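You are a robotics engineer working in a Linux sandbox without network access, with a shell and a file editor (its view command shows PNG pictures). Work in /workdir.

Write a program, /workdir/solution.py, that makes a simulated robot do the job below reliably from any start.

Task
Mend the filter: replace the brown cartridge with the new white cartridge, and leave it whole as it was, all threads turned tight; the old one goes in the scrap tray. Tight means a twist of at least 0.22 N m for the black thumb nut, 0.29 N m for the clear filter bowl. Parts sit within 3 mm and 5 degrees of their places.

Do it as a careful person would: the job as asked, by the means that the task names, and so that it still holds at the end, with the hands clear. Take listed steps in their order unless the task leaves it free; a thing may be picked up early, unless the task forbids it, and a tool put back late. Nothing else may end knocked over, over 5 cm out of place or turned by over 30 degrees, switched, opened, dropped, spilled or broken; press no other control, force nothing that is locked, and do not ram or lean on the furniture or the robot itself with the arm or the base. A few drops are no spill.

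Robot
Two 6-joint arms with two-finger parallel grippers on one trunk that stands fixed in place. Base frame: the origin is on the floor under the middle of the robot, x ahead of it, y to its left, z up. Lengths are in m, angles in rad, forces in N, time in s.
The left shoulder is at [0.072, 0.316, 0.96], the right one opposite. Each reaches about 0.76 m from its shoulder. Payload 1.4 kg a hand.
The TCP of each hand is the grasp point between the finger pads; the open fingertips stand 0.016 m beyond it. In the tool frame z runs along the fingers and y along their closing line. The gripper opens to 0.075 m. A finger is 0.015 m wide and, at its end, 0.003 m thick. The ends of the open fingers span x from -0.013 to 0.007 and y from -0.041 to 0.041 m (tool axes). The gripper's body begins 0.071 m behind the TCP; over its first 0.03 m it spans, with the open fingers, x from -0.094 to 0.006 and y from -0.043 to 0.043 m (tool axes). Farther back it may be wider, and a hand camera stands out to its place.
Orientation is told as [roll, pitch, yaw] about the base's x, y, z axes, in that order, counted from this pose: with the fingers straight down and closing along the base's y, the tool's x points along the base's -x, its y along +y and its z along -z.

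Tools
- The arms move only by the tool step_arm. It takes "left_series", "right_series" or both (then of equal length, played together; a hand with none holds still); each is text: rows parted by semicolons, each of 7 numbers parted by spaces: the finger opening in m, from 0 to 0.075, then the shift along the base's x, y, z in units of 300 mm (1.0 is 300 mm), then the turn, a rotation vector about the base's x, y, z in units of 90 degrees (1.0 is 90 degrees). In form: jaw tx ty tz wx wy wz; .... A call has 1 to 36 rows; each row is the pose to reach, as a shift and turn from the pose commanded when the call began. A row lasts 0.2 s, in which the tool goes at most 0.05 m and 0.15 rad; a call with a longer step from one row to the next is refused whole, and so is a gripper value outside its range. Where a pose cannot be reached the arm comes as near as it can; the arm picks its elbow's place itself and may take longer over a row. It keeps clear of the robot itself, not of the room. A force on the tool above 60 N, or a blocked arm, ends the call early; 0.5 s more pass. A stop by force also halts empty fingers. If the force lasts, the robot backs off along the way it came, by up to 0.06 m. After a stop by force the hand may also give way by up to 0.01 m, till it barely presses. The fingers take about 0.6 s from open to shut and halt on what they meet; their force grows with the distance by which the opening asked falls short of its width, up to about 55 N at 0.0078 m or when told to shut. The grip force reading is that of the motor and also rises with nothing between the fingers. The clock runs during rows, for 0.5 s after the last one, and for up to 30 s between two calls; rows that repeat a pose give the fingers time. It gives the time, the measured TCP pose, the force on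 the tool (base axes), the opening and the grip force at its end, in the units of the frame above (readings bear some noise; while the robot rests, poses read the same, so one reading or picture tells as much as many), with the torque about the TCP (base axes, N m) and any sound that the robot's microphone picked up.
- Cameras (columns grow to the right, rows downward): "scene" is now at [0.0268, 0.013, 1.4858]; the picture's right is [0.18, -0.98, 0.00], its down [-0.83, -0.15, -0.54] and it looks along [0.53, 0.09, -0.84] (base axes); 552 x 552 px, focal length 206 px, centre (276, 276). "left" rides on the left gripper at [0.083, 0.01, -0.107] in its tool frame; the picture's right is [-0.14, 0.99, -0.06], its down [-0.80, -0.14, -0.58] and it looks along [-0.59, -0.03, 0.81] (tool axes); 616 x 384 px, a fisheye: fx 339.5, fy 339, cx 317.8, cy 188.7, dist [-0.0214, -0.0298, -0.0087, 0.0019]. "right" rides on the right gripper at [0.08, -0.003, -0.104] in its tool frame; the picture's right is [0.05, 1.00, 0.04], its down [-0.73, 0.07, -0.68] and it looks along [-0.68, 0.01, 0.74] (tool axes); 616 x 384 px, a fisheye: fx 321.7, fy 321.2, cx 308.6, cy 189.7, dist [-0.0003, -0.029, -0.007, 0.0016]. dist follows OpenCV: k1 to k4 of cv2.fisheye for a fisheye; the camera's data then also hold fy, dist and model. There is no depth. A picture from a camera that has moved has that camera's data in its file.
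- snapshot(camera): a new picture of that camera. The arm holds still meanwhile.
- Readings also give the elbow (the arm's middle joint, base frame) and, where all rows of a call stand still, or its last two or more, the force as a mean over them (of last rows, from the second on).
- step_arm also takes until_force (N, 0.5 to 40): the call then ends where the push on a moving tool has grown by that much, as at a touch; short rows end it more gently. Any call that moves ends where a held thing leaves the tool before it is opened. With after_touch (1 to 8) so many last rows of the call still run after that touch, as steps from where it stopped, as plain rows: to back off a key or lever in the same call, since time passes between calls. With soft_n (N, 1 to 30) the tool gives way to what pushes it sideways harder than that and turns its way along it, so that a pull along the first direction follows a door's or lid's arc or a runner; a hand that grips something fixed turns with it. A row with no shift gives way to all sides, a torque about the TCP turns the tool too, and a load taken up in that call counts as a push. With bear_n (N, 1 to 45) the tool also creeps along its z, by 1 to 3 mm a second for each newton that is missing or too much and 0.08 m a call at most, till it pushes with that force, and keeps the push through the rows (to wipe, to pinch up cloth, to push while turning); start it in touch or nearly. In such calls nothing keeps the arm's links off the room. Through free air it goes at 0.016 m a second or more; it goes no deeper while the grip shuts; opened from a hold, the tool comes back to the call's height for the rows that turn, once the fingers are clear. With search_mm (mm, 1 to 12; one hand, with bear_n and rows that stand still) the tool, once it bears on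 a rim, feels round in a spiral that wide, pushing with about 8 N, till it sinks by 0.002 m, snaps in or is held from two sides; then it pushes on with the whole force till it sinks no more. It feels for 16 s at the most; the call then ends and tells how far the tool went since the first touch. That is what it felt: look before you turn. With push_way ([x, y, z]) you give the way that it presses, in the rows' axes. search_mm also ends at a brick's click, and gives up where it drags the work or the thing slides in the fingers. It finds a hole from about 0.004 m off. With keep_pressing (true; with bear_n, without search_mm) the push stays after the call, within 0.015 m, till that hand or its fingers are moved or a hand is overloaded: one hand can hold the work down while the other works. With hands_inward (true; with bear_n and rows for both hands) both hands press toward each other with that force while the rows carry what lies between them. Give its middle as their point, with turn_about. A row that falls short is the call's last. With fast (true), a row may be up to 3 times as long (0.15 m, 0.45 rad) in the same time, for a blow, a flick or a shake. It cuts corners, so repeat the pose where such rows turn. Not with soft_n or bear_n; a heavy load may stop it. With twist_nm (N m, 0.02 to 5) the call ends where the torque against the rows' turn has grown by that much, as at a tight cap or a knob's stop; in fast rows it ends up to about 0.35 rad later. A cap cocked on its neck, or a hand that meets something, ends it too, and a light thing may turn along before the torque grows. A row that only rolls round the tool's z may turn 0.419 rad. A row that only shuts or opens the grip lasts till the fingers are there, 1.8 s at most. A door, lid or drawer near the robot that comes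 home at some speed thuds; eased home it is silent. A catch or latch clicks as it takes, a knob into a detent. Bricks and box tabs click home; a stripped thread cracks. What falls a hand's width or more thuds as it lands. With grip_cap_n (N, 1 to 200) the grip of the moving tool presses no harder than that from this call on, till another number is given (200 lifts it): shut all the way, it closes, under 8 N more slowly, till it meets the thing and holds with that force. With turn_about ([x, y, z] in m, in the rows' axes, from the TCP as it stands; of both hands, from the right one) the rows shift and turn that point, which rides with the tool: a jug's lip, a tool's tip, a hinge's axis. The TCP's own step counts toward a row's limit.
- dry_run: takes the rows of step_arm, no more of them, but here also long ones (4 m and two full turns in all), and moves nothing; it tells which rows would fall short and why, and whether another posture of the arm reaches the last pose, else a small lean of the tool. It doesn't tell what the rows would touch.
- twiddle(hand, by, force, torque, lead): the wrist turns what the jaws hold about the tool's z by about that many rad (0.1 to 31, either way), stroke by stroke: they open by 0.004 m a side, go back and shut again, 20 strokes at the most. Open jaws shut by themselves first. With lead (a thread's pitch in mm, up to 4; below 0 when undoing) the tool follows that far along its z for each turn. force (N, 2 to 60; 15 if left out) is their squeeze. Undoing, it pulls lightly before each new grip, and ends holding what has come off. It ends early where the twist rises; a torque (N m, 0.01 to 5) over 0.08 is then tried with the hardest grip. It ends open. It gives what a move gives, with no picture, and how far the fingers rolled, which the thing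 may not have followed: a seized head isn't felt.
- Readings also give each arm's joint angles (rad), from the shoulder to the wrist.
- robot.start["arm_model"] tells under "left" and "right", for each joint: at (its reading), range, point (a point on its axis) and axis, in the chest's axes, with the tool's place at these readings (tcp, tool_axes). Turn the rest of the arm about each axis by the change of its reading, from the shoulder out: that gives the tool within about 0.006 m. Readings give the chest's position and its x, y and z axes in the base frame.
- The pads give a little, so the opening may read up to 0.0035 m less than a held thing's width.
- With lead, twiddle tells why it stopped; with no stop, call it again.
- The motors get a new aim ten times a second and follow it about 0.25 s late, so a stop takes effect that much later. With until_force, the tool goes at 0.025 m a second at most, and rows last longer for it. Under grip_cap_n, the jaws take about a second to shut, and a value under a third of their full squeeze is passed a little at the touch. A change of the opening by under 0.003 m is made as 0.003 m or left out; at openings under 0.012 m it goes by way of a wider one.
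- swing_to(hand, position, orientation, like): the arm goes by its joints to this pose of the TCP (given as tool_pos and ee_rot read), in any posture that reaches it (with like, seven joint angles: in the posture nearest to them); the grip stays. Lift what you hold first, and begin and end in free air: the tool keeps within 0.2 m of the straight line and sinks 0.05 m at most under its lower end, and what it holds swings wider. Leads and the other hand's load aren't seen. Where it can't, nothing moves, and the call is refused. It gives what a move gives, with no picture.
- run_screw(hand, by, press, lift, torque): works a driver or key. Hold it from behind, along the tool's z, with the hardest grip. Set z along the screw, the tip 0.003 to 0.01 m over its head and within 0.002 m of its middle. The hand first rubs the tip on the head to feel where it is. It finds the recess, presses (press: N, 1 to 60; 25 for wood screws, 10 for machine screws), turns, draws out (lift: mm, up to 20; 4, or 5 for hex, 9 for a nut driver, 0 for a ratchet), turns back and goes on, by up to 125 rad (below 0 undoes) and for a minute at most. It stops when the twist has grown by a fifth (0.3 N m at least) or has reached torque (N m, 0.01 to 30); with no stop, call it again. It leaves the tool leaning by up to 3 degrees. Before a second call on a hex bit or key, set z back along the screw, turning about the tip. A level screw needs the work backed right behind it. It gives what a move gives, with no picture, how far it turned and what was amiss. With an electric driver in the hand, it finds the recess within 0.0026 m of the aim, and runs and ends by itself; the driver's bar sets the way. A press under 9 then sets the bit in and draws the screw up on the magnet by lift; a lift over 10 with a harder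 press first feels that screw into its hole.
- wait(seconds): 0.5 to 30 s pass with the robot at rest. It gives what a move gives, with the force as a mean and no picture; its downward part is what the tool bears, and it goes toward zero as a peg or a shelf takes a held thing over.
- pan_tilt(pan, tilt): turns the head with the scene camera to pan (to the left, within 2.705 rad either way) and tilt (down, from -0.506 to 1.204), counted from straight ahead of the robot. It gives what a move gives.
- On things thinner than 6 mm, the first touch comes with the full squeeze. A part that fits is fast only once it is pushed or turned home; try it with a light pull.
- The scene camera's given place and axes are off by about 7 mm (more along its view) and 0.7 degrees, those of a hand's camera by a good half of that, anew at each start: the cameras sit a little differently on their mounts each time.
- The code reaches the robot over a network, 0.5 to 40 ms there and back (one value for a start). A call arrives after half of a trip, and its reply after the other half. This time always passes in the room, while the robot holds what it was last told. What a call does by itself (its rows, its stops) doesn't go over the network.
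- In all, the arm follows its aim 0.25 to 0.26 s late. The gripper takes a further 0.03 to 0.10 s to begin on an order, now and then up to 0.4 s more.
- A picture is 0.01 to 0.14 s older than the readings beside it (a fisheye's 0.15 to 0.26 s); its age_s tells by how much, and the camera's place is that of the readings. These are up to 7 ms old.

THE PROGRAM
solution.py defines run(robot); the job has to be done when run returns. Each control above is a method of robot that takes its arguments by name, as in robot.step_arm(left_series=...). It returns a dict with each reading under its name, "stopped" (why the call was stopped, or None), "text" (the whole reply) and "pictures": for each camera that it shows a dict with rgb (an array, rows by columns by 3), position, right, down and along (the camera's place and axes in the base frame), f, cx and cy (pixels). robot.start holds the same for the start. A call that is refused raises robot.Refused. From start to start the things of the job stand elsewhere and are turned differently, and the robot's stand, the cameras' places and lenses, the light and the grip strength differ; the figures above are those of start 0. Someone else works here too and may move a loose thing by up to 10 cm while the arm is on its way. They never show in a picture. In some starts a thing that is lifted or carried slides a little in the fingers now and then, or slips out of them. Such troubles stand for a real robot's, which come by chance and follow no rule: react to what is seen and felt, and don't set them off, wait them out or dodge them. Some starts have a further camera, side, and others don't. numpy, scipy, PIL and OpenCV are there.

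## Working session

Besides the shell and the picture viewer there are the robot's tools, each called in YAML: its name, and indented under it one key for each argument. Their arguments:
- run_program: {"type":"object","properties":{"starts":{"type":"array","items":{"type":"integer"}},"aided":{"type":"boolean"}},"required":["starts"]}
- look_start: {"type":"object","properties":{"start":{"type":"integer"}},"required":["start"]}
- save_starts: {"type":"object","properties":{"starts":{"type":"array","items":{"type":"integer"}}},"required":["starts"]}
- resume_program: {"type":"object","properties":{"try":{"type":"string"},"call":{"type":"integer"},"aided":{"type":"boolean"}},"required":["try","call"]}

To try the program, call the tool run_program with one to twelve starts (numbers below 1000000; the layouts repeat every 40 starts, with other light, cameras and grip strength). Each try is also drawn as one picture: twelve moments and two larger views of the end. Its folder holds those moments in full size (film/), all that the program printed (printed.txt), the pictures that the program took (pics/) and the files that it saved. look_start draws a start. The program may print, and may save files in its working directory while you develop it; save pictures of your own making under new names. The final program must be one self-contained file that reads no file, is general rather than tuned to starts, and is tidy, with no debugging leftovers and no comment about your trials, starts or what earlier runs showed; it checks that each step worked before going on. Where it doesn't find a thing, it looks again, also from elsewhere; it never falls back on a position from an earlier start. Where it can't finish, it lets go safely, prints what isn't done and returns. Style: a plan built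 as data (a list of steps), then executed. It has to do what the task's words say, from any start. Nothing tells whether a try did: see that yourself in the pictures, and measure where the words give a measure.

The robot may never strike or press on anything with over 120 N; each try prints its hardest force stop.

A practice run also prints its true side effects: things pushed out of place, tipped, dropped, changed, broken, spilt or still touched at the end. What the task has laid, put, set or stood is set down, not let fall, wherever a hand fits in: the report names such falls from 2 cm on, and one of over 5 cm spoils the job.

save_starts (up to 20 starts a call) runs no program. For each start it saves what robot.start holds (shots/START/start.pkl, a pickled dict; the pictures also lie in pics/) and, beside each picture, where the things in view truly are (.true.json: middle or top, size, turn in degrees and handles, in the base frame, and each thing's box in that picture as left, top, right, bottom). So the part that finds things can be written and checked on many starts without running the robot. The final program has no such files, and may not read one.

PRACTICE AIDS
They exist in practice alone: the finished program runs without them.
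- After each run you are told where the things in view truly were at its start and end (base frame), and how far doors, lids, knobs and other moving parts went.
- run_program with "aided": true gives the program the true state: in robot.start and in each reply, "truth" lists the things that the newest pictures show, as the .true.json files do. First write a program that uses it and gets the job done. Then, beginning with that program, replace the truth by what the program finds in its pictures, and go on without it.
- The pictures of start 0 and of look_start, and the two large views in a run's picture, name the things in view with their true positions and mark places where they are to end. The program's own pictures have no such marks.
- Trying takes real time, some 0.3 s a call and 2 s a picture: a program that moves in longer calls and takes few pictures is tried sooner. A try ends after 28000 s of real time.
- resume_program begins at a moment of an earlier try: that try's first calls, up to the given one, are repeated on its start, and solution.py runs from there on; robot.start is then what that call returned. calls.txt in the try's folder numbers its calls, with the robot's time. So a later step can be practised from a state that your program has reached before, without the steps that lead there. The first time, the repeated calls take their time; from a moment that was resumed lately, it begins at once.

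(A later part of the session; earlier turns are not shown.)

```bash
cd /workdir && cat src/d_sight.py src/e_arm.py src/f_bench.py
```

```text
# --------------------------------------------------------------------------
# Fitting the shapes' edges to a hand camera's picture
# --------------------------------------------------------------------------

BLUENESS = np.array([-0.6, -0.4, 1.0], np.float32)
DARKNESS = np.array([-0.35, -0.45, -0.2], np.float32)
ANY, BLUER, DARKER = range(3)  # what changes across an edge, along its normal

Fit = namedtuple("Fit", "score mean cov count")


def merit(fit):
    """A fit's score, less for one with few edges: those fit anywhere."""
    return fit.score * fit.count / (fit.count + 15)


def edge_response(kind, across, along):
    """How much the tone's gradients across and along an edge look like its kind, 0 to 1."""
    if kind == ANY:
        strength = norm(across) - norm(along)
    else:
        channel = BLUENESS if kind == BLUER else DARKNESS
        strength = (2.5 if kind == BLUER else 1.5) * (across @ channel - np.abs(along @ channel))
    strength = np.maximum(strength, 0) ** 2
    return strength / (strength + 0.05 ** 2)


class Outline:
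    """The edges that the camera should see, as a function of the belief's state."""

    def __init__(self, belief, picture, side, names, state):
        self.picture, self.state = picture, state
        gap = belief.postures[side].gap

        def placed(at, which=names):
            if not which:
                return inverse(belief.mount(side, at))[None]
            back, size = inverse(belief.camera(side, at)), frame(EYE * belief.get("size", at))
            return np.array([back @ belief.pose(name, at) @ size for name in which])

        keys = belief.lineage(side).union(*map(belief.lineage, names)) if names else [(side, "mount")]
        poses, slopes = belief.slope(placed, keys, state)
        parts = dict(zip(SHAPES, placed(state, SHAPES)))
        edges = part_edges(names, parts, picture.focal[0]) if names else finger_edges(gap)
        points = np.c_[edges.points, np.ones(len(edges.points))]
        seen = np.einsum("nij,nj->ni", poses[edges.owner, :3], points)
        tangents = np.einsum("nij,nj->ni", poses[edges.owner, :3, :3], edges.tangents)
        pixels = picture.pixels(seen)
        run = picture.pixels(seen + 1e-3 * tangents) - pixels
        normals = unit(run)[:, ::-1] * [1, -1]
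        keep = picture.shows(pixels) & (seen[:, 2] > 0.02)
        ahead, behind = pixels + 1.5 * normals, pixels - 1.5 * normals
        if names:
            hidden = picture.covered > 0
            keep &= sample(hidden.astype(np.float32), pixels[None])[0] < 0.5
            ahead, behind = (cast(parts, picture.rays(at))[1] for at in (ahead, behind))
            blue = (ahead == BLUE) * 1 - (behind == BLUE)
            dark = np.isin(ahead, (BLACK, BROWN)) * 1 - np.isin(behind, (BLACK, BROWN))
            worth = np.where(ahead == behind, 0.4, 1.0)
        else:
            hidden = hand_mask(picture, poses[0], gap, 0)
            inside = cv2.GaussianBlur(hidden.astype(np.float32), (0, 0), 2)
            dark = np.sign(sample(inside, ahead[None]) - sample(inside, behind[None]))[0]
            blue, worth, hidden = 0 * dark, np.abs(dark), hidden & False
        normals *= np.where(np.where(blue != 0, blue, dark) < 0, -1, 1)[:, None]
        worth = worth * np.minimum(1, norm(run) * norm(seen) / (1e-3 * picture.focal[0]))
        self.hidden, self.owner = hidden, edges.owner[keep]
        self.kinds = np.where(blue != 0, BLUER, np.where(dark != 0, DARKER, ANY))[keep]
        self.seen, self.normals, self.worth = seen[keep], normals[keep], worth[keep]
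        self.motion = np.einsum("nijs,nj->nis", slopes[self.owner, :3], points[keep])
        lens = np.stack([picture.pixels(self.seen + 1e-5 * axis) - pixels[keep] for axis in EYE], -1) / 1e-5
        self.flow = lens @ self.motion

    def pixels(self, state):
        return self.picture.pixels(self.seen + self.motion @ (state - self.state))

    def shifts(self, reach, count):
        """The best few shifts of the whole outline over the picture."""
        pixels = self.pixels(self.state).round().astype(int)
        low, high = np.maximum(pixels.min(0) - reach, 0), pixels.max(0) + reach + 1
        window = np.s_[low[1]:high[1], low[0]:high[0]]
        down, right = np.gradient(cv2.GaussianBlur(self.picture.tone[window], (0, 0), 0.8), axis=(0, 1))
        octants = np.round(heading(self.normals.T) * 8 / np.pi).astype(int) % np.where(self.kinds == ANY, 8, 16)
        total = np.zeros((2 * reach + 1, 2 * reach + 1), np.float32)
        for kind, octant in set(zip(self.kinds, octants)):
            cos, sin = np.float32([np.cos(octant * np.pi / 8), np.sin(octant * np.pi / 8)])
            response = edge_response(kind, cos * right + sin * down, cos * down - sin * right)
            response[self.hidden[window]] = 0.15
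            response = np.pad(cv2.dilate(response, np.ones((3, 3))), reach, constant_values=0.15)
            for i in np.flatnonzero((self.kinds == kind) & (octants == octant)):
                x, y = pixels[i] - low
                total += response[y:y + 2 * reach + 1, x:x + 2 * reach + 1] * self.worth[i] * (1 + (kind != ANY))
        total = cv2.GaussianBlur(total, (0, 0), 1.0)
        peaks = np.argwhere(total == cv2.dilate(total, np.ones((9, 9))))
        return peaks[np.argsort(-total[tuple(peaks.T)])[:count], ::-1] - reach

    def match(self, state, slack):
        """How far each edge lies from the picture's, in pixels, and how well that one suits it."""
        steps = np.arange(-2.5 * slack - 2, 2.5 * slack + 2.1, 0.5)
        lines = self.pixels(state)[:, None] + steps[:, None] * self.normals[:, None]
        aside = (self.normals[:, ::-1] * [1, -1])[:, None]
        before, middle, after = (sample(self.picture.tone, lines + k * aside) for k in (-1, 0, 1))
        tone = (before + middle + after) / 3
        across, along = 2 * np.gradient(tone, axis=1), (after - before) / 2
        suits = np.zeros(across.shape[:2])
        for kind in (ANY, BLUER, DARKER):
            suits[self.kinds == kind] = edge_response(kind, across[self.kinds == kind], along[self.kinds == kind])
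        contrast = cv2.GaussianBlur(norm(across * np.exp(tone)), (5, 1), 1.0)
        rise, fall = contrast[:, 1:-1] - contrast[:, :-2], contrast[:, 1:-1] - contrast[:, 2:]
        appeal = suits[:, 1:-1] * contrast[:, 1:-1] ** 0.3 * ((rise >= 0) & (fall > 0))
        rows, best = np.arange(len(appeal)), (appeal * np.exp(-0.5 * (steps[1:-1] / (1.5 * slack)) ** 2)).argmax(1)
        rise, fall = rise[rows, best], fall[rows, best]
        errors = steps[best + 1] + 0.25 * np.clip((rise - fall) / (rise + fall + 1e-9), -1, 1)
        return errors, suits[rows, best + 1] * (appeal[rows, best] > 0)

    def refine(self, belief, state, slacks):
        slopes = np.einsum("ni,nis->ns", self.normals, self.flow)
        for slack in slacks:
            errors, suits = self.match(state, slack)
            trust = self.worth * suits / (1 + (errors / slack) ** 2) ** 2
            state, cov = belief.posterior(state, slopes, errors, trust / max(slack, 1.5) ** 2)
        score = (self.worth * suits * np.exp(-0.5 * errors ** 2)).sum() / self.worth.sum()
        return Fit(score, state, cov, self.worth.sum())


def fit_outline(belief, picture, side, names, tries=3):
    """The belief that explains the picture best; without names, the fingers are fitted."""
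    outline = Outline(belief, picture, side, names, belief.mean)
    best = Fit(0.0, belief.mean, belief.cov, outline.worth.sum())
    if best.count < 10:
        return best
    flow = outline.flow.mean(0)
    doubt = np.sqrt(np.linalg.eigvalsh(flow @ belief.cov @ flow.T).max())
    for shift in outline.shifts(int(np.clip(4 * doubt, 5, 220)), tries):
        state = belief.posterior(belief.mean, flow, shift, np.ones(2))[0]
        for slacks in ((3, 3, 2, 2, 1.5), (1.5, 1, 1, 0.8, 0.8)):
            near = Outline(belief, picture, side, names, state)
            if near.worth.sum() < max(10, 0.4 * outline.worth.sum()):
                break
            fit = near.refine(belief, state, slacks)
            state = fit.mean
        else:
            best = max(best, fit, key=lambda each: each.score)
    return best


# --------------------------------------------------------------------------
# Moving the soft arms
# --------------------------------------------------------------------------

TRAIL = np.array([0.0055, 0.018, 0.014, 0.010, 0.011, 0.0115])  # friction keeps a joint so far behind its aim
STIFFNESS = np.array([80.0, 80.0, 80.0, 10.0, 10.0, 10.0])
NEGLIGIBLE = np.array([0.0015, 0.0015, 0.002, 0.002, 0.003, 0.005])
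SLUGGISH = np.array([0.0, 0.0, 0.0, 0.5, 0.5, 0.5])  # the wrist follows later, by so much of a row
MOST_ROWS = 36
HARDEST = 200  # a cap on the grip that leaves it its whole force
ROW_UNITS = np.repeat([0.3, np.pi / 2], 3)
NO_LOAD = np.zeros(6)
PULL = np.r_[UP, 0, 0, 0]  # a load of one newton upward


class Arm:
    """One arm: its readings, what it was last told, and the aims that take it along a path."""

    def __init__(self, start, side, belief):
        self.side, self.belief, self.chain = side, belief, belief.chains[side]
        self.joints = np.array(start[f"{side}_joint angles"])[JOINTS]
        self.sense, self.bias, self.trail = np.zeros(6), np.zeros(6), TRAIL.copy()
        self.read(start)
        self.aim, self.jaw = self.joints, self.gap
        self.burden, self.pictures = NO_LOAD, 0
        self.off_middle = {-1: 0.0, 0: 0.0, 1: 0.0}  # how far it misses a part in strokes that turn each way
        self.shunned = []  # postures in which the present step has met trouble
        belief.mounts[side] = inverse(self.chain.forward(self.joints)) @ Picture(start["pictures"][side]).pose

    def read(self, reply):
        rotation = Rotation.from_euler("xyz", reply[f"{self.side}_ee_rot"]).as_matrix() @ FINGERS_DOWN
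        joints = np.array(reply[f"{self.side}_joint angles"])[JOINTS]
        weights = np.repeat([4.0, 1.0], 3)  # of the pose's readings against the joints'
        error = weights * offset(self.chain.forward(joints), frame(rotation, reply[f"{self.side}_tool_pos"]))
        slope = weights[:, None] * self.chain.jacobian(joints)
        self.pass_through(joints + np.linalg.solve(slope.T @ slope + np.eye(6), slope.T @ error))
        self.gap = float(np.clip(reply[f"{self.side}_finger_gap"], 0, OPEN))
        self.belief.moved(self.side, Posture(self.joints, self.sense, self.gap))

    def pass_through(self, joints):
        self.sense = np.clip(self.sense + (joints - self.joints) / 0.003, -1, 1)
        self.joints = joints

    @property
    def pose(self):
        return self.belief.tool(self.side)

    @property
    def spread(self):
        """How wide the fingers are, or are about to be."""
        return max(self.gap, self.jaw)

    @property
    def part(self):
        """The part in this hand, or None."""
        return next(iter(self.belief.borne_by(self.side)), None)

    @property
    def tip(self):
        """The foot of that part, or else the TCP, in the tool's axes."""
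        return apply(inverse(self.pose), self.belief.point(self.part)) if self.part else np.zeros(3)

    def solve(self, pose, near=None):
        """The readings at which the tool would truly be at a pose, or None."""
        joints = self.chain.solve(pose, near)
        for _ in range(2):
            if joints is not None:
                sense = np.clip(self.sense + (joints - self.joints) / 0.003, -1, 1)
                error = inverse(self.belief.tool(self.side, None, joints, sense)) @ self.chain.forward(joints)
                joints = self.chain.solve(pose @ error, joints)
        return joints

    def stretch_to(self, pose, near=None):
        """The same, with the tool tipped outward about its tip where the arm is at the end of its reach."""
        tip = apply(pose, self.tip)
        for angle in np.arange(0, 0.16, 0.015):
            joints = self.solve(spun(pose, tip, angle, unit(np.cross(tip - self.chain.base, UP))), near)
            if joints is not None and joints[3] < self.chain.high[3] - 0.04:
                return joints
        raise Trouble(f"the {self.side} hand cannot reach {np.round(tip, 3)}")

    def path(self, poses):
        path = [self.joints]
        for pose in poses:
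            path.append(self.stretch_to(pose, path[-1]))
        return path[1:]

    def give(self, joints, load):
        """How far the joints give while the tool exerts a force and a torque."""
        return self.chain.jacobian(joints).T @ load / STIFFNESS

    def aims(self, path, load=NO_LOAD):
        """Aims that lead the joints along a path, against their friction and a load."""
        aims, at = [], self.joints
        for joints, following in zip(path, path[1:] + path[-1:]):
            driven = np.abs(joints - at) > NEGLIGIBLE
            lead = self.bias + driven * np.sign(joints - at) * self.trail + SLUGGISH * (following - joints)
            aims.append(joints + lead + self.give(joints, load + self.burden))
            at = np.where(driven, joints, at)
        return aims

    def learn(self, sense):
        """Take from a move through free air how far the joints trail, and what a load adds."""
        surprise = self.aim - self.joints - self.bias - sense * self.trail - self.give(self.joints, self.burden)
        if self.burden.any():
            per_newton = self.give(self.joints, PULL) * np.abs(sense)
            more = 0.7 * surprise @ per_newton / (per_newton @ per_newton + 1e-5)
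            self.burden = PULL * np.clip(self.burden[2] + more, 2, 14)
            surprise = surprise - more * per_newton
        surprise = np.clip(surprise, -0.01, 0.01) * np.abs(sense)
        self.bias += 0.25 * surprise
        self.trail = np.clip(self.trail + 0.15 * surprise * sense, 0.4 * TRAIL, 1.8 * TRAIL)


class Rig:
    """The robot with both arms; every reply updates their readings."""

    def __init__(self, robot):
        self.robot = robot
        self.belief = Belief({side: Chain(robot.start, side) for side in ("left", "right")})
        self.left, self.right = (Arm(robot.start, side, self.belief) for side in ("left", "right"))
        self.reply = robot.start
        self.bench = self.station = None
        self.lost, self.overviews = {"head", "new"}, 0

    def other(self, arm):
        return self.right if arm is self.left else self.left

    def call(self, control, **arguments):
        try:
            self.reply = getattr(self.robot, control)(**arguments)
        except self.robot.Refused as refusal:
            raise Trouble(f"{control} was refused: {refusal}") from refusal
        self.left.read(self.reply)
        self.right.read(self.reply)
        return self.reply

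    def play(self, arm, aims, jaws=None, **options):
        """Give an arm its aims and finger openings, cut into rows that are short enough."""
        aims = np.clip(aims, arm.chain.low + 0.01, arm.chain.high - 0.01)
        poses, rows = [arm.chain.forward(aim) for aim in (arm.aim, *aims)], []
        for start, end, jaw in zip(poses, poses[1:], jaws or [arm.jaw] * len(aims)):
            way = offset(start, end) / (3 if options.get("fast") else 1)
            count = int(max(norm(way[:3]) / 0.048, norm(way[3:]) / 0.147)) + 1
            rows += [(jaw, between(start, end, (k + 1) / count)) for k in range(count)]
        arm.jaw = rows[-1][0]
        self.send(arm, poses[0], rows, options)
        arm.aim = aims[-1]

    def send(self, arm, start, rows, options, second_chance=True):
        series = ";".join(" ".join(f"{value:.6f}" for value in (jaw, *offset(start, pose) / ROW_UNITS))
                          for jaw, pose in rows[:MOST_ROWS])
        reply = self.call("step_arm", **{f"{arm.side}_series": series}, **options)
        short = re.search(r"out of reach.*?row (\d+)", reply["text"])
        if reply["stopped"]:
            self.halt(arm)
            raise Trouble(reply["stopped"])
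        if short:
            self.halt(arm)
            if not second_chance:
                raise Trouble(f"the {arm.side} arm has fallen short")
            self.send(arm, arm.chain.forward(arm.aim), rows[int(short[1]) - 1:], options, False)
        elif rows[MOST_ROWS:]:
            self.send(arm, rows[MOST_ROWS - 1][1], rows[MOST_ROWS:], options)

    def halt(self, arm):
        """Tell an arm to be where it is, so that its aim is known again."""
        position, orientation, like = (self.reply[f"{arm.side}_{reading}"]
                                       for reading in ("tool_pos", "ee_rot", "joint angles"))
        arm.aim = arm.joints
        self.call("swing_to", hand=arm.side, position=position, orientation=orientation, like=like)

    def follow(self, arm, path, load=NO_LOAD, rest=0):
        """Take an arm along a path of joint readings; tell which way each joint was driven last."""
        aims = arm.aims(path, load)
        for joints in path[:-1]:
            arm.pass_through(joints)
        self.play(arm, aims + aims[-1:] * rest)
        return np.round((aims[-1] - path[-1] - arm.bias - arm.give(path[-1], load + arm.burden)) / arm.trail)

    def glide(self, arm, pose, stride=0.03, load=NO_LOAD, rest=0):
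        """Take a tool straight to a pose, so far in each row."""
        start = arm.pose
        way = offset(start, pose)
        count = int(max(norm(way[:3]) / stride, norm(way[3:]) / 0.12)) + 1
        return self.follow(arm, arm.path([between(start, pose, (k + 1) / count) for k in range(count)]), load, rest)

    def reach(self, arm, pose, within=0.004, stride=0.03):
        """Go through free air to a pose, come to rest, and correct what friction has left."""
        for count in range(6):
            arm.learn(self.glide(arm, pose, stride, rest=3))
            miss = norm((apply(pose, arm.tip) - apply(arm.pose, arm.tip)) * [1, 1, 0.4])
            if miss < within + 0.00015 * count:
                return
            if count > 1 and miss > within + 0.007:
                raise Trouble(f"something is in the {arm.side} hand's way")

    def relax(self, arm, load=NO_LOAD):
        """Have an arm that touches something exert no more than a load."""
        self.follow(arm, [arm.joints], load)

    def set_jaw(self, arm, gap, force=HARDEST):
        self.play(arm, [arm.aim], [min(gap, OPEN)], grip_cap_n=force)


# --------------------------------------------------------------------------
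# The table as seen from above
# --------------------------------------------------------------------------

CELL = 0.004
GRID = np.dstack(np.meshgrid(np.arange(-0.1, 0.9, CELL), np.arange(-0.86, 0.86, CELL)))
TRAY_RIM, TRAY_FLOOR, MAT_TOP, LEAFLET_HEIGHT = 0.025, 0.004, 0.009, 0.29


def cells(points):
    return (np.asarray(points)[..., :2] - GRID[0, 0]) / CELL


def look_up(field, points):
    return sample(field, cells(np.atleast_2d(points))[None])[0]


def disc(radius):
    return cv2.getStructuringElement(cv2.MORPH_ELLIPSE, (2 * round(radius / CELL) + 1,) * 2)


def blurred(field, radius):
    return cv2.filter2D(field.astype(np.float32), -1, disc(radius) / disc(radius).sum())


def distance_to(mask):
    """Each cell's distance from the mask, below zero within it."""
    outside, inside = (cv2.distanceTransform(np.uint8(each), cv2.DIST_L2, 5) for each in (~mask, mask))
    return (outside - inside) * CELL


def patches(mask, radius):
    """The parts of a mask that are wider than a disc, the largest first."""
    count, labels = cv2.connectedComponents(cv2.morphologyEx(np.uint8(mask), cv2.MORPH_OPEN, disc(radius)))
    return sorted((labels == label for label in range(1, count)), key=np.sum, reverse=True)


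def hull(masks):
    filled = np.zeros(GRID.shape[:2], np.uint8)
    if masks:
        cv2.fillConvexPoly(filled, cv2.convexHull(cv2.findNonZero(np.uint8(np.any(masks, 0)))), 1)
    return filled > 0


def peaks(field, least, count):
    """The places of a field's highest tops."""
    tops = (field == cv2.dilate(field, disc(0.025))) & (field > least)
    return list(GRID[tops][np.argsort(-field[tops])[:count]])


class TopView:
    """A picture's colours, laid out on a level; red and blue are told against green."""

    def __init__(self, picture, height):
        points = np.dstack([GRID, np.full(GRID.shape[:2], height)])
        pixels = picture.pixels(apply(inverse(picture.pose), points))
        tone = np.log(cv2.GaussianBlur(sample(picture.rgb, pixels), (0, 0), 0.8) + 8)
        self.red, self.blue, self.light = tone[..., 0] - tone[..., 1], tone[..., 2] - tone[..., 1], tone.mean(2)
        eye = picture.pose[:3, 3]
        at_plate = eye + (points - eye) * max(0.0, eye[2] - PLATE[2]) / (eye[2] - height)
        self.plate = (at_plate[..., 0] < PLATE[0] + 0.01) & (np.abs(at_plate[..., 1]) < PLATE[1] + 0.01)
        self.shown = picture.shows(pixels, 1) & (sample(picture.covered, pixels) == 0)

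    def scrap_tray(self):
        """The cells of the red tray."""
        redness = np.where(self.shown, self.red + 0.6 * self.blue, 0)
        smooth = blurred(redness, 0.05)
        away = norm(GRID - peaks(smooth, -np.inf, 1)[0])
        around = np.percentile(redness[(away > 0.13) & (away < 0.17)], 80)
        found = hull(patches((redness > (smooth.max() + around) / 2) & (away < 0.15), 0.004)[:1])
        if smooth.max() < around + 0.12 or not 0.008 < found.sum() * CELL ** 2 < 0.04:
            raise Trouble("the scrap tray is not to be seen")
        return found


def filter_places(picture, height, likely):
    """Where a dark column with a blue top and a blue collar stands on something brass."""
    foot, collar, waist, cap = (TopView(picture, height + up) for up in (0.01, 0.04, 0.055, 0.095))
    darkness = blurred(waist.light, 0.1) - (blurred(waist.light, 0.012) + blurred(cap.light, 0.02)) / 2
    blue = np.minimum(blurred(cap.blue, 0.016), cv2.dilate(blurred(collar.blue, 0.008), disc(0.028)))
    contrast = np.minimum(blue - blurred(foot.blue, 0.1), blue - cv2.erode(foot.blue, disc(0.05)) - 0.3)
    return peaks(np.float32(np.maximum(darkness, 0) * contrast * likely * cap.shown), 0.04, 3)


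def cap_places(picture, height, likely):
    """Where something as blue and as wide as a cartridge's cap is at a height."""
    view = TopView(picture, height)
    blueness = blurred(view.blue - view.red, 0.012)
    standing_out = cv2.morphologyEx(blueness, cv2.MORPH_TOPHAT, disc(0.04))
    return peaks(np.where((standing_out > 0.1) & likely & view.shown, blueness + standing_out, -9), -8, 3)


def nut_places(picture, height, likely):
    """Where something small and black is."""
    view = TopView(picture, height)
    darkness = cv2.morphologyEx(blurred(view.light + view.red, 0.008), cv2.MORPH_BLACKHAT, disc(0.024))
    return peaks(darkness * (likely & view.shown), 0.25, 3)


def door_handle(picture, height, likely):
    """Where the door's upright bar of dark bronze has its lower end at a height, or None."""
    darkness = np.inf
    for view in (TopView(picture, height + up) for up in (0.015, 0.045, 0.075, 0.105)):
        bronze = cv2.morphologyEx(blurred(view.light + view.blue - view.red, 0.008), cv2.MORPH_BLACKHAT, disc(0.05))
        darkness = np.minimum(darkness, bronze * (likely & view.shown & ~view.plate))
    places = GRID[darkness >= darkness.max() / 2]
    return places[norm(places - picture.pose[:2, 3]).argmin()] if darkness.max() > 0.9 else None


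class Bench:
    """Where the table is bare, and how far each place is from the trays, the leaflet and the walls."""

    def __init__(self, picture, height):
        view = TopView(picture, height)
        from_tray, open_view = distance_to(view.scrap_tray()), view.shown & ~view.plate
        tint = np.dstack([view.red, view.blue])
        tint -= np.median(tint[view.plate & view.shown & (np.abs(GRID[..., 1]) < 0.25)], 0)
        warmth = tint[..., 0] - tint[..., 1]
        beside_tray = (np.abs(from_tray - 0.04) < 0.025) & (warmth > 0.3) & open_view
        if beside_tray.sum() < 100:
            raise Trouble("the table is not to be seen")
        wood_tint, wood_light = np.median(tint[beside_tray], 0), np.median(view.light[beside_tray])
        likeness = (tint @ [1, 1j]) / (wood_tint @ [1, 1j])
        woody = (likeness.real > 0.62) & (np.abs(np.angle(likeness)) < 0.4) & (view.light > wood_light - 0.9)
        woody &= open_view
        along, depth = self.table_axes(view.light, woody, open_view, from_tray)
        wood = np.any([piece for piece in patches(woody & (depth > 0) & (from_tray > 0), 0.008)
                       if piece.sum() * CELL ** 2 > 0.008], 0)
        self.top = hull([wood])
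        jutting = np.clip(0.02 - depth, 0.02, 0.07)  # the door's frame and handle, in front of the table
        self.from_walls = np.float32(np.minimum(along - along[wood].min(), along[wood].max() - along) - jutting)
        handle = door_handle(picture, height + 0.115, (np.abs(depth + 0.12) < 0.06) & (self.from_walls < 0.26))
        if handle is not None:  # the door may stand ajar
            beside, behind = (field - look_up(np.float32(field), handle) for field in (along, depth))
            self.from_walls = np.float32(np.minimum(self.from_walls, np.hypot(beside - 0.06, behind - 0.02) - 0.09))

        self.filter_places = filter_places(
            picture, height, open_view & (distance_to(self.top) < -0.02) & (blurred(wood, 0.1) > 0.25))
        if not self.filter_places:
            raise Trouble("the filter is not to be seen")
        eye, place = picture.pose[:3, 3], self.filter_places[0]
        tip = eye[:2] + (place - eye[:2]) * (eye[2] - height) / (eye[2] - height - 0.13)
        behind_filter = hull([norm(GRID - place) < 0.085, norm(GRID - tip) < 0.055])

        other = open_view & (depth > 0) & (self.from_walls > 0) & ~woody & ~behind_filter & (from_tray > 0.01)
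        self.mat = hull(patches(other & (warmth < 0) & self.top, 0.012)[:1])
        self.from_mat = distance_to(self.mat) - 0.014
        self.from_leaflet = distance_to(hull(patches(other & (self.from_mat > 0) & self.top, 0.012)[:1]))
        self.from_edges = -distance_to((wood | (behind_filter & self.top)) & ~view.plate)
        self.from_tray = distance_to(TopView(picture, height + TRAY_RIM / 2).scrap_tray())

    @staticmethod
    def table_axes(light, woody, open_view, from_tray):
        """Each cell's place along the wood's grain, and how far it lies behind the front edge."""
        by_y, by_x = np.gradient(light)
        grain = np.angle(((by_x + 1j * by_y) ** 2)[distance_to(woody) < -0.02].sum()) / 2
        nearer = cells(GRID - 3 * CELL * level(grain)[:2])
        drop = woody * np.clip(light - sample(np.where(open_view, light, 9), nearer) - 0.25, 0, 0.3)
        edges = []
        for angle in grain + np.linspace(-0.1, 0.1, 21):
            rows = np.round((GRID @ level(angle)[:2] + 1) / CELL).astype(int)
            strength = np.bincount(rows.ravel(), drop.ravel())[:rows[from_tray < 0].min() + 3]
            edges.append((strength.max(), angle, strength.argmax() * CELL - 1))
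        _, angle, edge = max(edges)
        return GRID @ level(angle + np.pi / 2)[:2], GRID @ level(angle)[:2] - edge + CELL

    def floor(self, place):
        """How high over the table a thing stands at a place."""
        if look_up(self.from_tray, place) < 0:
            return TRAY_FLOOR
        return MAT_TOP if look_up(self.from_mat, place) < -0.009 else 0.0

    @property
    def tray(self):
        return GRID[self.from_tray < 0].mean(0)

    def bare(self, places):
        """How far places are from all that is not bare table."""
        fields = self.from_edges, self.from_tray, self.from_mat, self.from_leaflet
        return np.min([look_up(field, places) for field in fields], 0)

    def bar(self, place):
        """Note that something is in the way about a place."""
        self.from_edges = np.minimum(self.from_edges, np.float32(norm(GRID - place[:2]) + 0.02))

    def follow_tray(self, picture, height):
        """Shift the tray to where a picture shows it, if only in part, and tell whether that was only a little.

        A little is the scene camera's error, and so holds for the whole table.
        """
        view = TopView(picture, height + 0.9 * TRAY_RIM)
        left, top, width, depth = cv2.boundingRect(np.uint8(self.from_tray < 0))
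        shape = np.float32(self.from_tray[top:top + depth, left:left + width] < 0)
        agreement = cv2.matchTemplate(np.float32(view.shown * (2 * view.scrap_tray() - 1)), shape, cv2.TM_CCORR)
        shift = CELL * (np.argwhere(agreement > 0.97 * agreement.max()).mean(0)[::-1] - [left, top])
        little = norm(shift) < 0.04
        others = [self.from_walls, self.from_edges, self.from_mat, self.from_leaflet] if little else []
        for field in (self.from_tray, *others):
            field[:] = sample(field, cells(GRID - shift))
        return little
```

```bash
cd /workdir && cat src/g_room.py src/h_plan.py
```

```text
# --------------------------------------------------------------------------
# Keeping clear of things
# --------------------------------------------------------------------------

# Spheres (x, y, z, radius) that fill a finger, the rest of a hand, and the parts.
FINGER_SPHERES = np.array([[0.0, 0.002, 0.01, 0.007], [-0.003, 0.004, -0.01, 0.009], [-0.02, 0.004, -0.012, 0.009],
                           *([x, 0.008, -0.032, 0.012] for x in (-0.005, -0.037)),
                           *([x, 0.012, -0.057, 0.015] for x in (-0.008, -0.035, -0.062, -0.09))])
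HAND_SPHERES = np.array([*([x, y, -0.08, 0.019] for x in (-0.01, -0.044, -0.078) for y in (-0.027, 0.0, 0.027)),
                         *([-0.044, 0.0, z, 0.033] for z in (-0.115, -0.145, -0.175)),
                         [0.02, 0.0, -0.124, 0.014], [0.055, 0.0, -0.124, 0.014]])
CAMERA_SPHERE = [[0.0, 0.0, -0.013, 0.021]]
WRIST = np.array([-0.044, 0.0, -0.166])
CARTRIDGE_SPHERES = [[0, 0, 0.016, 0.022], [0, 0, 0.044, 0.023]]
PART_SPHERES = {
    "head": [*([x, y, 0.016, 0.018] for x in (-0.015, 0.015) for y in (-0.02, 0.02)),
             [0, 0, 0.08, 0.008], [0, 0, 0.106, 0.008]],
    "ports": [[side * x, 0, 0.0165, radius] for side in (1, -1) for x, radius in ((0.041, 0.018), (0.057, 0.014))],
    "old": CARTRIDGE_SPHERES,
    "new": CARTRIDGE_SPHERES,
    "nut": [[0, 0, 0.009, 0.015]],
    "bowl": [[0, 0, z, 0.032] for z in (0.022, 0.047, 0.073)],
}
ROOMY = 0.025  # a clearance that needs no thought
STRAIGHT_ELBOW = 0.38
PARKED = np.array([0.0, -0.7, 1.7, 0.57, 1.57, 0.0])  # high up, out of the scene camera's view of the table


def placed_spheres(pose, spheres):
    spheres = np.reshape(spheres, (-1, 4))
    return np.c_[apply(pose, spheres[:, :3]), spheres[:, 3]]


def part_spheres(belief, name):
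    return placed_spheres(belief.pose(name), PART_SPHERES[name])


def arm_spheres(arm, joints, gap, held=()):
    """Those of the hand, then two for the wrist and six each for the forearm and the upper arm."""
    _, points, axes = arm.chain.links(joints)
    tool = arm.belief.tool(arm.side, None, joints)
    fingers = [(FINGER_SPHERES + [0, gap / 2, 0, 0]) * [1, side, 1, 1] for side in (1, -1)]
    hand = np.vstack([*fingers, HAND_SPHERES, placed_spheres(arm.belief.mounts[arm.side], CAMERA_SPHERE), *held])
    wrist = apply(tool, WRIST)
    elbow = points[2] + 0.05 * np.cross(unit(points[3] - points[2]), axes[2])
    outward = unit(axes[4] * (axes[4] @ (points[4] - points[5])))
    links = [(wrist + 0.055 * outward, wrist + 0.085 * outward, 2), (points[3], elbow, 6), (points[2], points[1], 6)]
    return np.vstack([placed_spheres(tool, hand)] + [np.linspace([*a, 0.04], [*b, 0.04], n) for a, b, n in links])


def bulk(arm):
    return arm_spheres(arm, arm.joints, arm.gap)


def gap_between(spheres, others):
    return (norm(spheres[:, None, :3] - others[:, :3]) - spheres[:, 3:] - others[:, 3]).min()


def cover(picture, spheres):
    """Mark in a picture what some spheres hide."""
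    spheres = placed_spheres(inverse(picture.pose), spheres)
    around = np.vstack([EYE, -EYE, unit(np.mgrid[-1:2:2, -1:2:2, -1:2:2].reshape(3, -1).T)])
    for *centre, radius in spheres[spheres[:, 2] > 2 * spheres[:, 3]]:
        pixels = picture.pixels(centre + around * (radius + 0.03 * centre[2]))
        cv2.fillConvexPoly(picture.covered, cv2.convexHull(pixels.astype(np.int32)), 1)


class Obstacles:
    """All that one arm, with what it holds, has to keep clear of."""

    def __init__(self, rig, arm, ignore=()):
        belief, other = rig.belief, rig.other(arm)
        self.arm, self.bench, self.table = arm, rig.bench, belief.table
        self.bodies = [] if other in ignore else [bulk(other)]
        self.held = []
        for name in (name for name in SHAPES if name not in ignore):
            if name in belief.borne_by(arm.side):
                self.held.append(placed_spheres(inverse(arm.pose), part_spheres(belief, name)))
            else:
                self.bodies.append(part_spheres(belief, name))

    def clearances(self, joints, gap):
        """The arm's distance from each obstacle."""
        spheres, upper_arm = np.split(arm_spheres(self.arm, joints, gap, self.held), [-6])
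        x, y, z, radius = spheres.T
        height = z - self.table
        blocks = [(-1, height),
                  (look_up(self.bench.from_tray, spheres) - 0.01, height - TRAY_RIM),
                  (look_up(self.bench.from_mat, spheres), height - MAT_TOP),
                  (look_up(self.bench.from_leaflet, spheres) + 0.25 * height - 0.01, height - LEAFLET_HEIGHT),
                  (look_up(self.bench.from_walls, spheres), -1),
                  (np.maximum(x - PLATE[0], np.abs(y) - PLATE[1]) - 0.024, z - PLATE[2] - 0.023)]
        return np.array([(np.maximum(beside, above) - radius).min() for beside, above in blocks]
                        + [gap_between(spheres, body) for body in self.bodies] + [gap_between(spheres[:-8], upper_arm)])

    def strain(self, poses, gap):
        """How near some tool poses come to the joints' limits and to obstacles; 1 and more is too near."""
        worst, joints = 0.0, None
        for pose in poses:
            joints = self.arm.solve(pose, joints)
            if joints is None:
                return np.inf
            spare = np.r_[joints - self.arm.chain.low, self.arm.chain.high - joints, joints[2] - STRAIGHT_ELBOW]
            nearness = np.r_[1.2 - spare / 0.25, 1 - self.clearances(joints, gap)[1:] / ROOMY,
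                             [0.9 - norm(joints - posture) for posture in self.arm.shunned]]
            worst = max(worst, norm(np.maximum(nearness, 0)) + 0.02 * joints[5] ** 2)
        return worst

    def route(self, goal):
        """Joint readings from where the arm is to a goal, lifted over or led around what stands between."""
        arm, stride = self.arm, 0.07 if self.held else 0.12
        needed = np.minimum(ROOMY, np.minimum(*(self.clearances(end, arm.spread) for end in (arm.joints, goal))))
        routes = []
        for corners in self.detours(goal):
            path = [joints for a, b in zip(corners, corners[1:])
                    for joints in np.linspace(a, b, int(np.ceil(np.abs(b - a).max() / stride)) + 1)[1:]] or [goal]
            lack = max((needed - self.clearances(joints, arm.spread)).max() for joints in path)
            if lack < 0.003:
                return path
            routes.append((lack, path))
        lack, path = min(routes, key=lambda route: route[0])
        if lack > ROOMY - 0.005:
            raise Trouble(f"the {arm.side} arm finds no free way")
        return path

    def detours(self, goal):
        """The corners of ever higher ways, on which the arm's base turns all along, only last or only first."""
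        ends = self.arm.joints, goal
        for lift in (0.0, 0.02, 0.033, 0.055, 0.09, 0.14, 0.22):
            floor = min(self.arm.chain.forward(end)[2, 3] for end in ends) + lift
            first, last = (self.raised(end, floor) for end in ends)
            for by_way_of in (first, np.r_[first[0], last[1:]], np.r_[last[0], first[1:]]):
                yield [ends[0], first, by_way_of, last, goal]

    def raised(self, joints, height):
        """The posture lifted to a height, with the tool tipped outward as far as it has to be."""
        pose, _, axes = self.arm.chain.links(joints)
        for pitch in np.arange(0, 1.2, 0.15) if height > pose[2, 3] else ():
            higher = self.arm.chain.solve(frame(turn(-pitch * axes[1]) @ pose[:3, :3], [*pose[:2, 3], height]), joints)
            if higher is not None and higher[2] > STRAIGHT_ELBOW:
                return higher
        return joints


def travel(rig, arm, pose):
    """Take a tool to a pose by a way that is clear, and come to rest."""
    arm.learn(rig.follow(arm, Obstacles(rig, arm).route(arm.stretch_to(pose)), rest=3))


def is_parked(arm):
    return np.abs(arm.joints - PARKED).max() < 0.1


def park(rig, arm):
    if not is_parked(arm):
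        rig.follow(arm, Obstacles(rig, arm).route(PARKED))


# --------------------------------------------------------------------------
# Choosing grips and places
# --------------------------------------------------------------------------

# height: of the TCP over the part's foot; beyond: how far past the TCP the fingers hold it
Grip = namedtuple("Grip", "height width opening force beyond", defaults=(0.0,))
GRIPS = {
    "head": Grip(0.105, 0.0548, OPEN, 40),
    "bowl": Grip(0.078, 0.0548, 0.072, 35),
    "nut": Grip(0.02, 0.0266, 0.044, 35, 0.011),
    "old": Grip(0.048, 0.0378, 0.062, 20),
    "new": Grip(0.046, 0.0378, 0.062, 20),
}
# length: from tight to free; squeeze: of the fingers while the part only has to run; torque: to tighten it with
Thread = namedtuple("Thread", "pitch length squeeze torque")
THREADS = {"nut": Thread(0.00125, 0.0078, 20, 0.52), "bowl": Thread(0.003, 0.009, 12, 0.65)}
GRIP_LINE = np.array([-0.003, 0.0, 0.0])  # the middle of the pads, from the TCP
SEATS = {"bowl": 0.0334, "nut": 0.1027, "old": 0.0446, "new": 0.0446}  # over the head's foot
PORT_OPENING = 0.036
FAR = 0.6  # from an arm's base; farther out, its hand has to be pitched too much for fine work
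ROD_TIP = 0.1137
NUT_TOP = 0.118
STEEPEST = (-0.58, 0.8)  # how far a hand near the table can pitch either way
YAWS = np.linspace(-1.8, 1.8, 13)  # of a hand, from its arm's bearing


def grip_for(belief, name):
    """The whole filter is taken by its bowl, or by its nut while the bowl is off."""
    if name == "head" and belief.parents["bowl"] != "head":
        return GRIPS["nut"]._replace(height=SEATS["nut"] + GRIPS["nut"].height)
    return GRIPS[name]


def grip_pose(point, yaw, pitch=0.0):
    axes = pointing(yaw, pitch)
    return frame(axes, point - axes @ GRIP_LINE)


def backed(pose, distance):
    return shifted(pose, -distance * pose[:3, 2])


def hand_on(belief, name, pose, yaw, pitch=0.0):
    """The grip on a part that has a pose, with the fingertips clear of the table."""
    grip = grip_for(belief, name)
    point = apply(pose, UP * (grip.height - grip.beyond) * belief.size)
    point[2] = max(point[2], belief.table + 0.0185 + 0.005 * abs(pitch) - grip.beyond)
    return backed(grip_pose(point, yaw, pitch), grip.beyond)


def lies(pose):
    return abs(pose[2, 2]) < 0.7


def resting(belief, name, rotation, spot):
    """The pose of a part that is turned any way and touches the ground under its middle."""
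    rise, radius = abs(rotation[2, 2]), max(solid.radius for solid in SHAPES[name])
    height = length(name) / 2 * rise + radius * norm(rotation[:2, 2])
    return frame(rotation, spot + (UP * height - rotation[:, 2] * length(name) / 2) * belief.size)


def stretch(arm, points):
    return norm(points[..., :2] - arm.chain.base[:2])


def bearing(arm, point):
    return heading(point[:2] - arm.chain.base[:2])


def slant_side(rig, head):
    """The side of the ports on which the right arm stands: 1 for their right, -1 for their left."""
    return np.sign(wrapped(bearing(rig.right, head[:3, 3]) - heading(head[:3, 0])))


def port_pose(rig, head):
    """The grip on the port along the head's x, leaning away so that the other hand can turn above it."""
    port = head[:3, 0]
    slant = turn(port * np.radians(30) * slant_side(rig, head)) @ UP
    axes = np.array([-port, np.cross(slant, port), -slant]).T @ turn([0, np.radians(20), 0])
    return frame(axes, apply(head, np.array([0.06, 0, 0.0165]) * rig.belief.size) - axes @ [-0.002, 0, 0.009])


def sweep(rig, head):
    """The yaws between which the left hand can turn over the head while the right one holds it."""
    middle = wrapped(heading(head[:3, 0]) + 1.78 * slant_side(rig, head))
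    return middle - 0.9, min(middle + 0.9, bearing(rig.left, head[:3, 3]) + 1.8)


def easiest(choices, strain, what, drawback):
    """The choice with the least of both drawback and strain; the latter takes long to reckon."""
    drawbacks = [drawback(choice) for choice in choices] if callable(drawback) else drawback
    least, best = 3.0, None
    for index in np.argsort(drawbacks, kind="stable"):
        if drawbacks[index] < least and (cost := np.hypot(drawbacks[index], strain(choices[index]))) < least:
            least, best = cost, choices[index]
    if best is None:
        raise Trouble(f"there is no room for {what}")
    return best


def short_of(wanted, values):
    return np.maximum(0.0, 1 - values / wanted)


def free_spots(rig, arm, margin):
    """Places on the bare table that a hand may reach from above."""
    spots = GRID[::3, ::3].reshape(-1, 2)
    spots = spots[(rig.bench.bare(spots) > margin) & (np.abs(stretch(arm, spots) - 0.37) < 0.14)]
    return np.c_[spots, np.full(len(spots), rig.belief.table)]


def holder_points(rig, head):
    """Points along the right arm when it holds the head."""
    tips, camera, wrist = apply(port_pose(rig, head), [[0, 0, 0], rig.belief.mounts["right"][:3, 3], WRIST])
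    return [tips, camera, *np.linspace(wrist, rig.right.chain.base, 7)]


def parking_drawbacks(rig, spots, head, others):
    """How ill some places suit a loose part: it is to stand near the head, but clear of it and of other points."""
    def distance(points):
        return norm(spots[:, None, :2] - np.array(points)[:, :2]).min(1)

    ports = apply(head, np.linspace([-0.05, 0, 0], [0.05, 0, 0], 5))
    return norm(np.stack([1.5 * short_of(0.15, look_up(rig.bench.from_edges, spots)),
                          1.5 * short_of(0.07, rig.bench.bare(spots)),
                          4 * short_of(0.1, look_up(rig.bench.from_walls, spots)),
                          3 * short_of(0.12, distance([head[:3, 3], *others])),
                          25 * short_of(0.072, distance([*ports, *others])),
                          np.maximum(0, stretch(rig.left, spots) - 0.48) / 0.04,
                          1.2 * np.maximum(0, unit(head[:3, 3] - spots) @ level(bearing(rig.right, head[:3, 3]))),
                          3 * norm(spots - head[:3, 3])], -1))


def choose_station(rig):
    """Where and how to stand the head so that both hands can work on it, with room for its parts beside it."""
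    left, right = (Obstacles(rig, arm, [rig.other(arm), *SHAPES]) for arm in (rig.left, rig.right))
    bench, now, spots = rig.bench, rig.belief.point("head"), free_spots(rig, rig.left, 0.045)

    def drawback(head):
        spot, holder = head[:3, 3], holder_points(rig, head)
        for_nut = spots[parking_drawbacks(rig, spots, head, holder).argmin()]
        return norm(np.r_[2 * short_of(0.11, look_up(bench.from_edges, spot)),
                          short_of(0.1, bench.bare(spot)),
                          4 * short_of(0.05, bench.bare(apply(head, [[-0.06, 0, 0], [0.06, 0, 0]])).min()),
                          3 * short_of(1.8, np.ptp(sweep(rig, head))),
                          max(0, stretch(rig.right, spot) - 0.6) / 0.1,
                          1.5 * max(0, parking_drawbacks(rig, spots, head, [*holder, for_nut]).min() - 0.6),
                          2 * norm(spot - now)])

    def strain(head):
        spot, hold, (first, last) = head[:3, 3], port_pose(rig, head), sweep(rig, head)
        turning = [grip_pose(spot + UP * 0.135, yaw) for yaw in np.linspace(first, last - 0.2, 5)]
        return np.hypot(right.strain([hold, backed(hold, 0.06)], PORT_OPENING),
                        left.strain(turning + [grip_pose(spot + UP * 0.21, last - 0.2)], OPEN))

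    heads = [frame(turn(UP * (bearing(rig.right, spot) + lag)), spot)
             for spot in spots[stretch(rig.right, spots) < 0.71] for lag in (-2.05, -1.8, 1.8, 2.05)]
    return easiest(heads, strain, "working on the filter", drawback)


def parking_spots(rig, arm, name):
    """Places for a loose part, and their drawbacks; the bowl leaves the best one to the nut."""
    belief = rig.belief
    head, spots = belief.pose("head"), free_spots(rig, arm, 0.04)
    others = [belief.middle(other) for other, parent in belief.parents.items() if parent == "table" and other != name]
    if name in THREADS:
        others += holder_points(rig, head)
    if name == "bowl" and belief.parents["nut"] == "head":
        others.append(choose_parking(rig, arm, "nut"))
    return spots, parking_drawbacks(rig, spots, head, others)


def choose_parking(rig, arm, name):
    belief, obstacles = rig.belief, Obstacles(rig, arm, [name])
    spots, drawbacks = parking_spots(rig, arm, name)

    def strain(spot):
        hands = [hand_on(belief, name, frame(EYE, spot), bearing(arm, spot) + yaw) for yaw in YAWS[2::4]]
        return min(obstacles.strain([hand, backed(hand, 0.06)], GRIPS[name].opening) for hand in hands)

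    return easiest(spots, strain, f"setting the {TITLES[name]} down", drawbacks)


def turnings(arm, pose):
    """The hand's yaws, each with a first and a last pitch, that give a fallen part a quarter turn towards upright."""
    if lies(pose):
        return [(heading(pose[:3, 2]), *STEEPEST), (heading(-pose[:3, 2]), *STEEPEST[::-1])]
    return [(bearing(arm, pose[:3, 3]) + yaw, *pitches) for yaw in YAWS[::2] for pitches in (STEEPEST, STEEPEST[::-1])]


def turning_strain(obstacles, name, pose, turning):
    hand = hand_on(obstacles.arm.belief, name, pose, *turning[:2])
    return obstacles.strain([hand, backed(hand, 0.05)], GRIPS[name].opening)


def choose_bed(rig, arm, name, rotation):
    """A pose in which to lay a held part that is tipped to a rotation, with room to go on turning it from there."""
    obstacles = Obstacles(rig, arm, [name])
    spots, drawbacks = (values[::3] for values in parking_spots(rig, arm, name))
    rotations = [turn(UP * angle) @ rotation for angle in np.arange(16) * np.pi / 8]

    def strain(bed):
        hand = carrying(arm, name, bed)
        laying = obstacles.strain([hand, backed(hand, 0.05), shifted(hand, UP * 0.025)], GRIPS[name].opening)
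        if bed[2, 2] > UPRIGHT or laying == np.inf:
            return laying
        return np.hypot(laying, 2 * min(turning_strain(obstacles, name, bed, way) for way in turnings(arm, bed)))

    beds = [resting(rig.belief, name, each, spot) for spot in spots for each in rotations]
    return easiest(beds, strain, f"laying the {TITLES[name]} down", np.repeat(0.7 * drawbacks, len(rotations)))


def over_head(belief, name, foot):
    return name != "head" and norm((foot - belief.point("head"))[:2]) < 0.02


def lift_needed(rig, name, foot):
    """How far a part with its foot at a point has to rise before it can go sideways."""
    if over_head(rig.belief, name, foot):
        return rig.belief.point("head", NUT_TOP if name == "bowl" else ROD_TIP)[2] + 0.012 - foot[2]
    return TRAY_RIM + 0.014 if look_up(rig.bench.from_tray, foot) < 0.02 else 0.018


def fit_for_work(name, pitch):
    """Whether a part can be fitted on the head by a hand that is pitched so against it."""
    return -0.12 < pitch < (0.12 if name in THREADS else 1.1)


def choose_grip(rig, arm, name, goal):
    """The yaw and pitch at which to take a part so that it can be brought to a goal as well."""
    belief, grip = rig.belief, grip_for(rig.belief, name)
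    ends = [belief.pose(name), goal]

    @lru_cache(None)
    def strain_at(end, yaw, pitch):
        foot = ends[end][:3, 3]
        whole = "head" if over_head(belief, name, foot) else name
        hand = hand_on(belief, name, ends[end], bearing(arm, foot) + yaw, pitch)
        poses = [hand, backed(hand, 0.05), shifted(hand, UP * lift_needed(rig, name, foot))]
        return Obstacles(rig, arm, [name, whole, *belief.borne_by(whole)]).strain(poses, grip.opening)

    def strain(choice):
        yaw, pitch = choice
        start, end = (heading(pose[:3, 0]) - bearing(arm, pose[:3, 3]) for pose in ends)
        later = [yaw + wrapped(end - start)] if name == "head" else YAWS
        return np.hypot(strain_at(0, yaw, pitch), min(2.0, *(strain_at(1, each, pitch) for each in later)))

    choices = [(yaw, pitch) for yaw in YAWS for pitch in 0.15 * np.arange(-3, 7)]
    drawbacks = [1.5 * max(pitch, 0) + 0.9 * (not fit_for_work(name, pitch)) for _, pitch in choices]
    yaw, pitch = easiest(choices, strain, f"taking the {TITLES[name]}", drawbacks)
    return bearing(arm, belief.point(name)) + yaw, pitch


def carrying(arm, name, pose, yaw=None):
    """The tool pose that brings a held part to a pose, or to the same turned so that the hand has a yaw."""
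    tool = pose @ inverse(arm.belief.pose(name)) @ arm.pose
    return tool if yaw is None else spun(tool, pose[:3, 3], yaw - yaw_of(tool))


def choose_yaw(rig, arm, name, goal):
    """The hand's yaw for bringing a held part to a goal; only for the head is it not free."""
    belief, foot = rig.belief, goal[:3, 3]
    if name == "head":
        return None
    obstacles = Obstacles(rig, arm, ["head", *belief.borne_by("head")] if over_head(belief, name, foot) else [])

    def strain(yaw):
        hand = carrying(arm, name, goal, yaw)
        return obstacles.strain([shifted(hand, UP * (lift_needed(rig, name, foot) + 0.01)), backed(hand, 0.05)],
                                GRIPS[name].opening)

    yaws = bearing(arm, foot) + YAWS
    return easiest(yaws, strain, f"placing the {TITLES[name]}", 0.1 * np.abs(yaws - yaw_of(arm.pose)))
```

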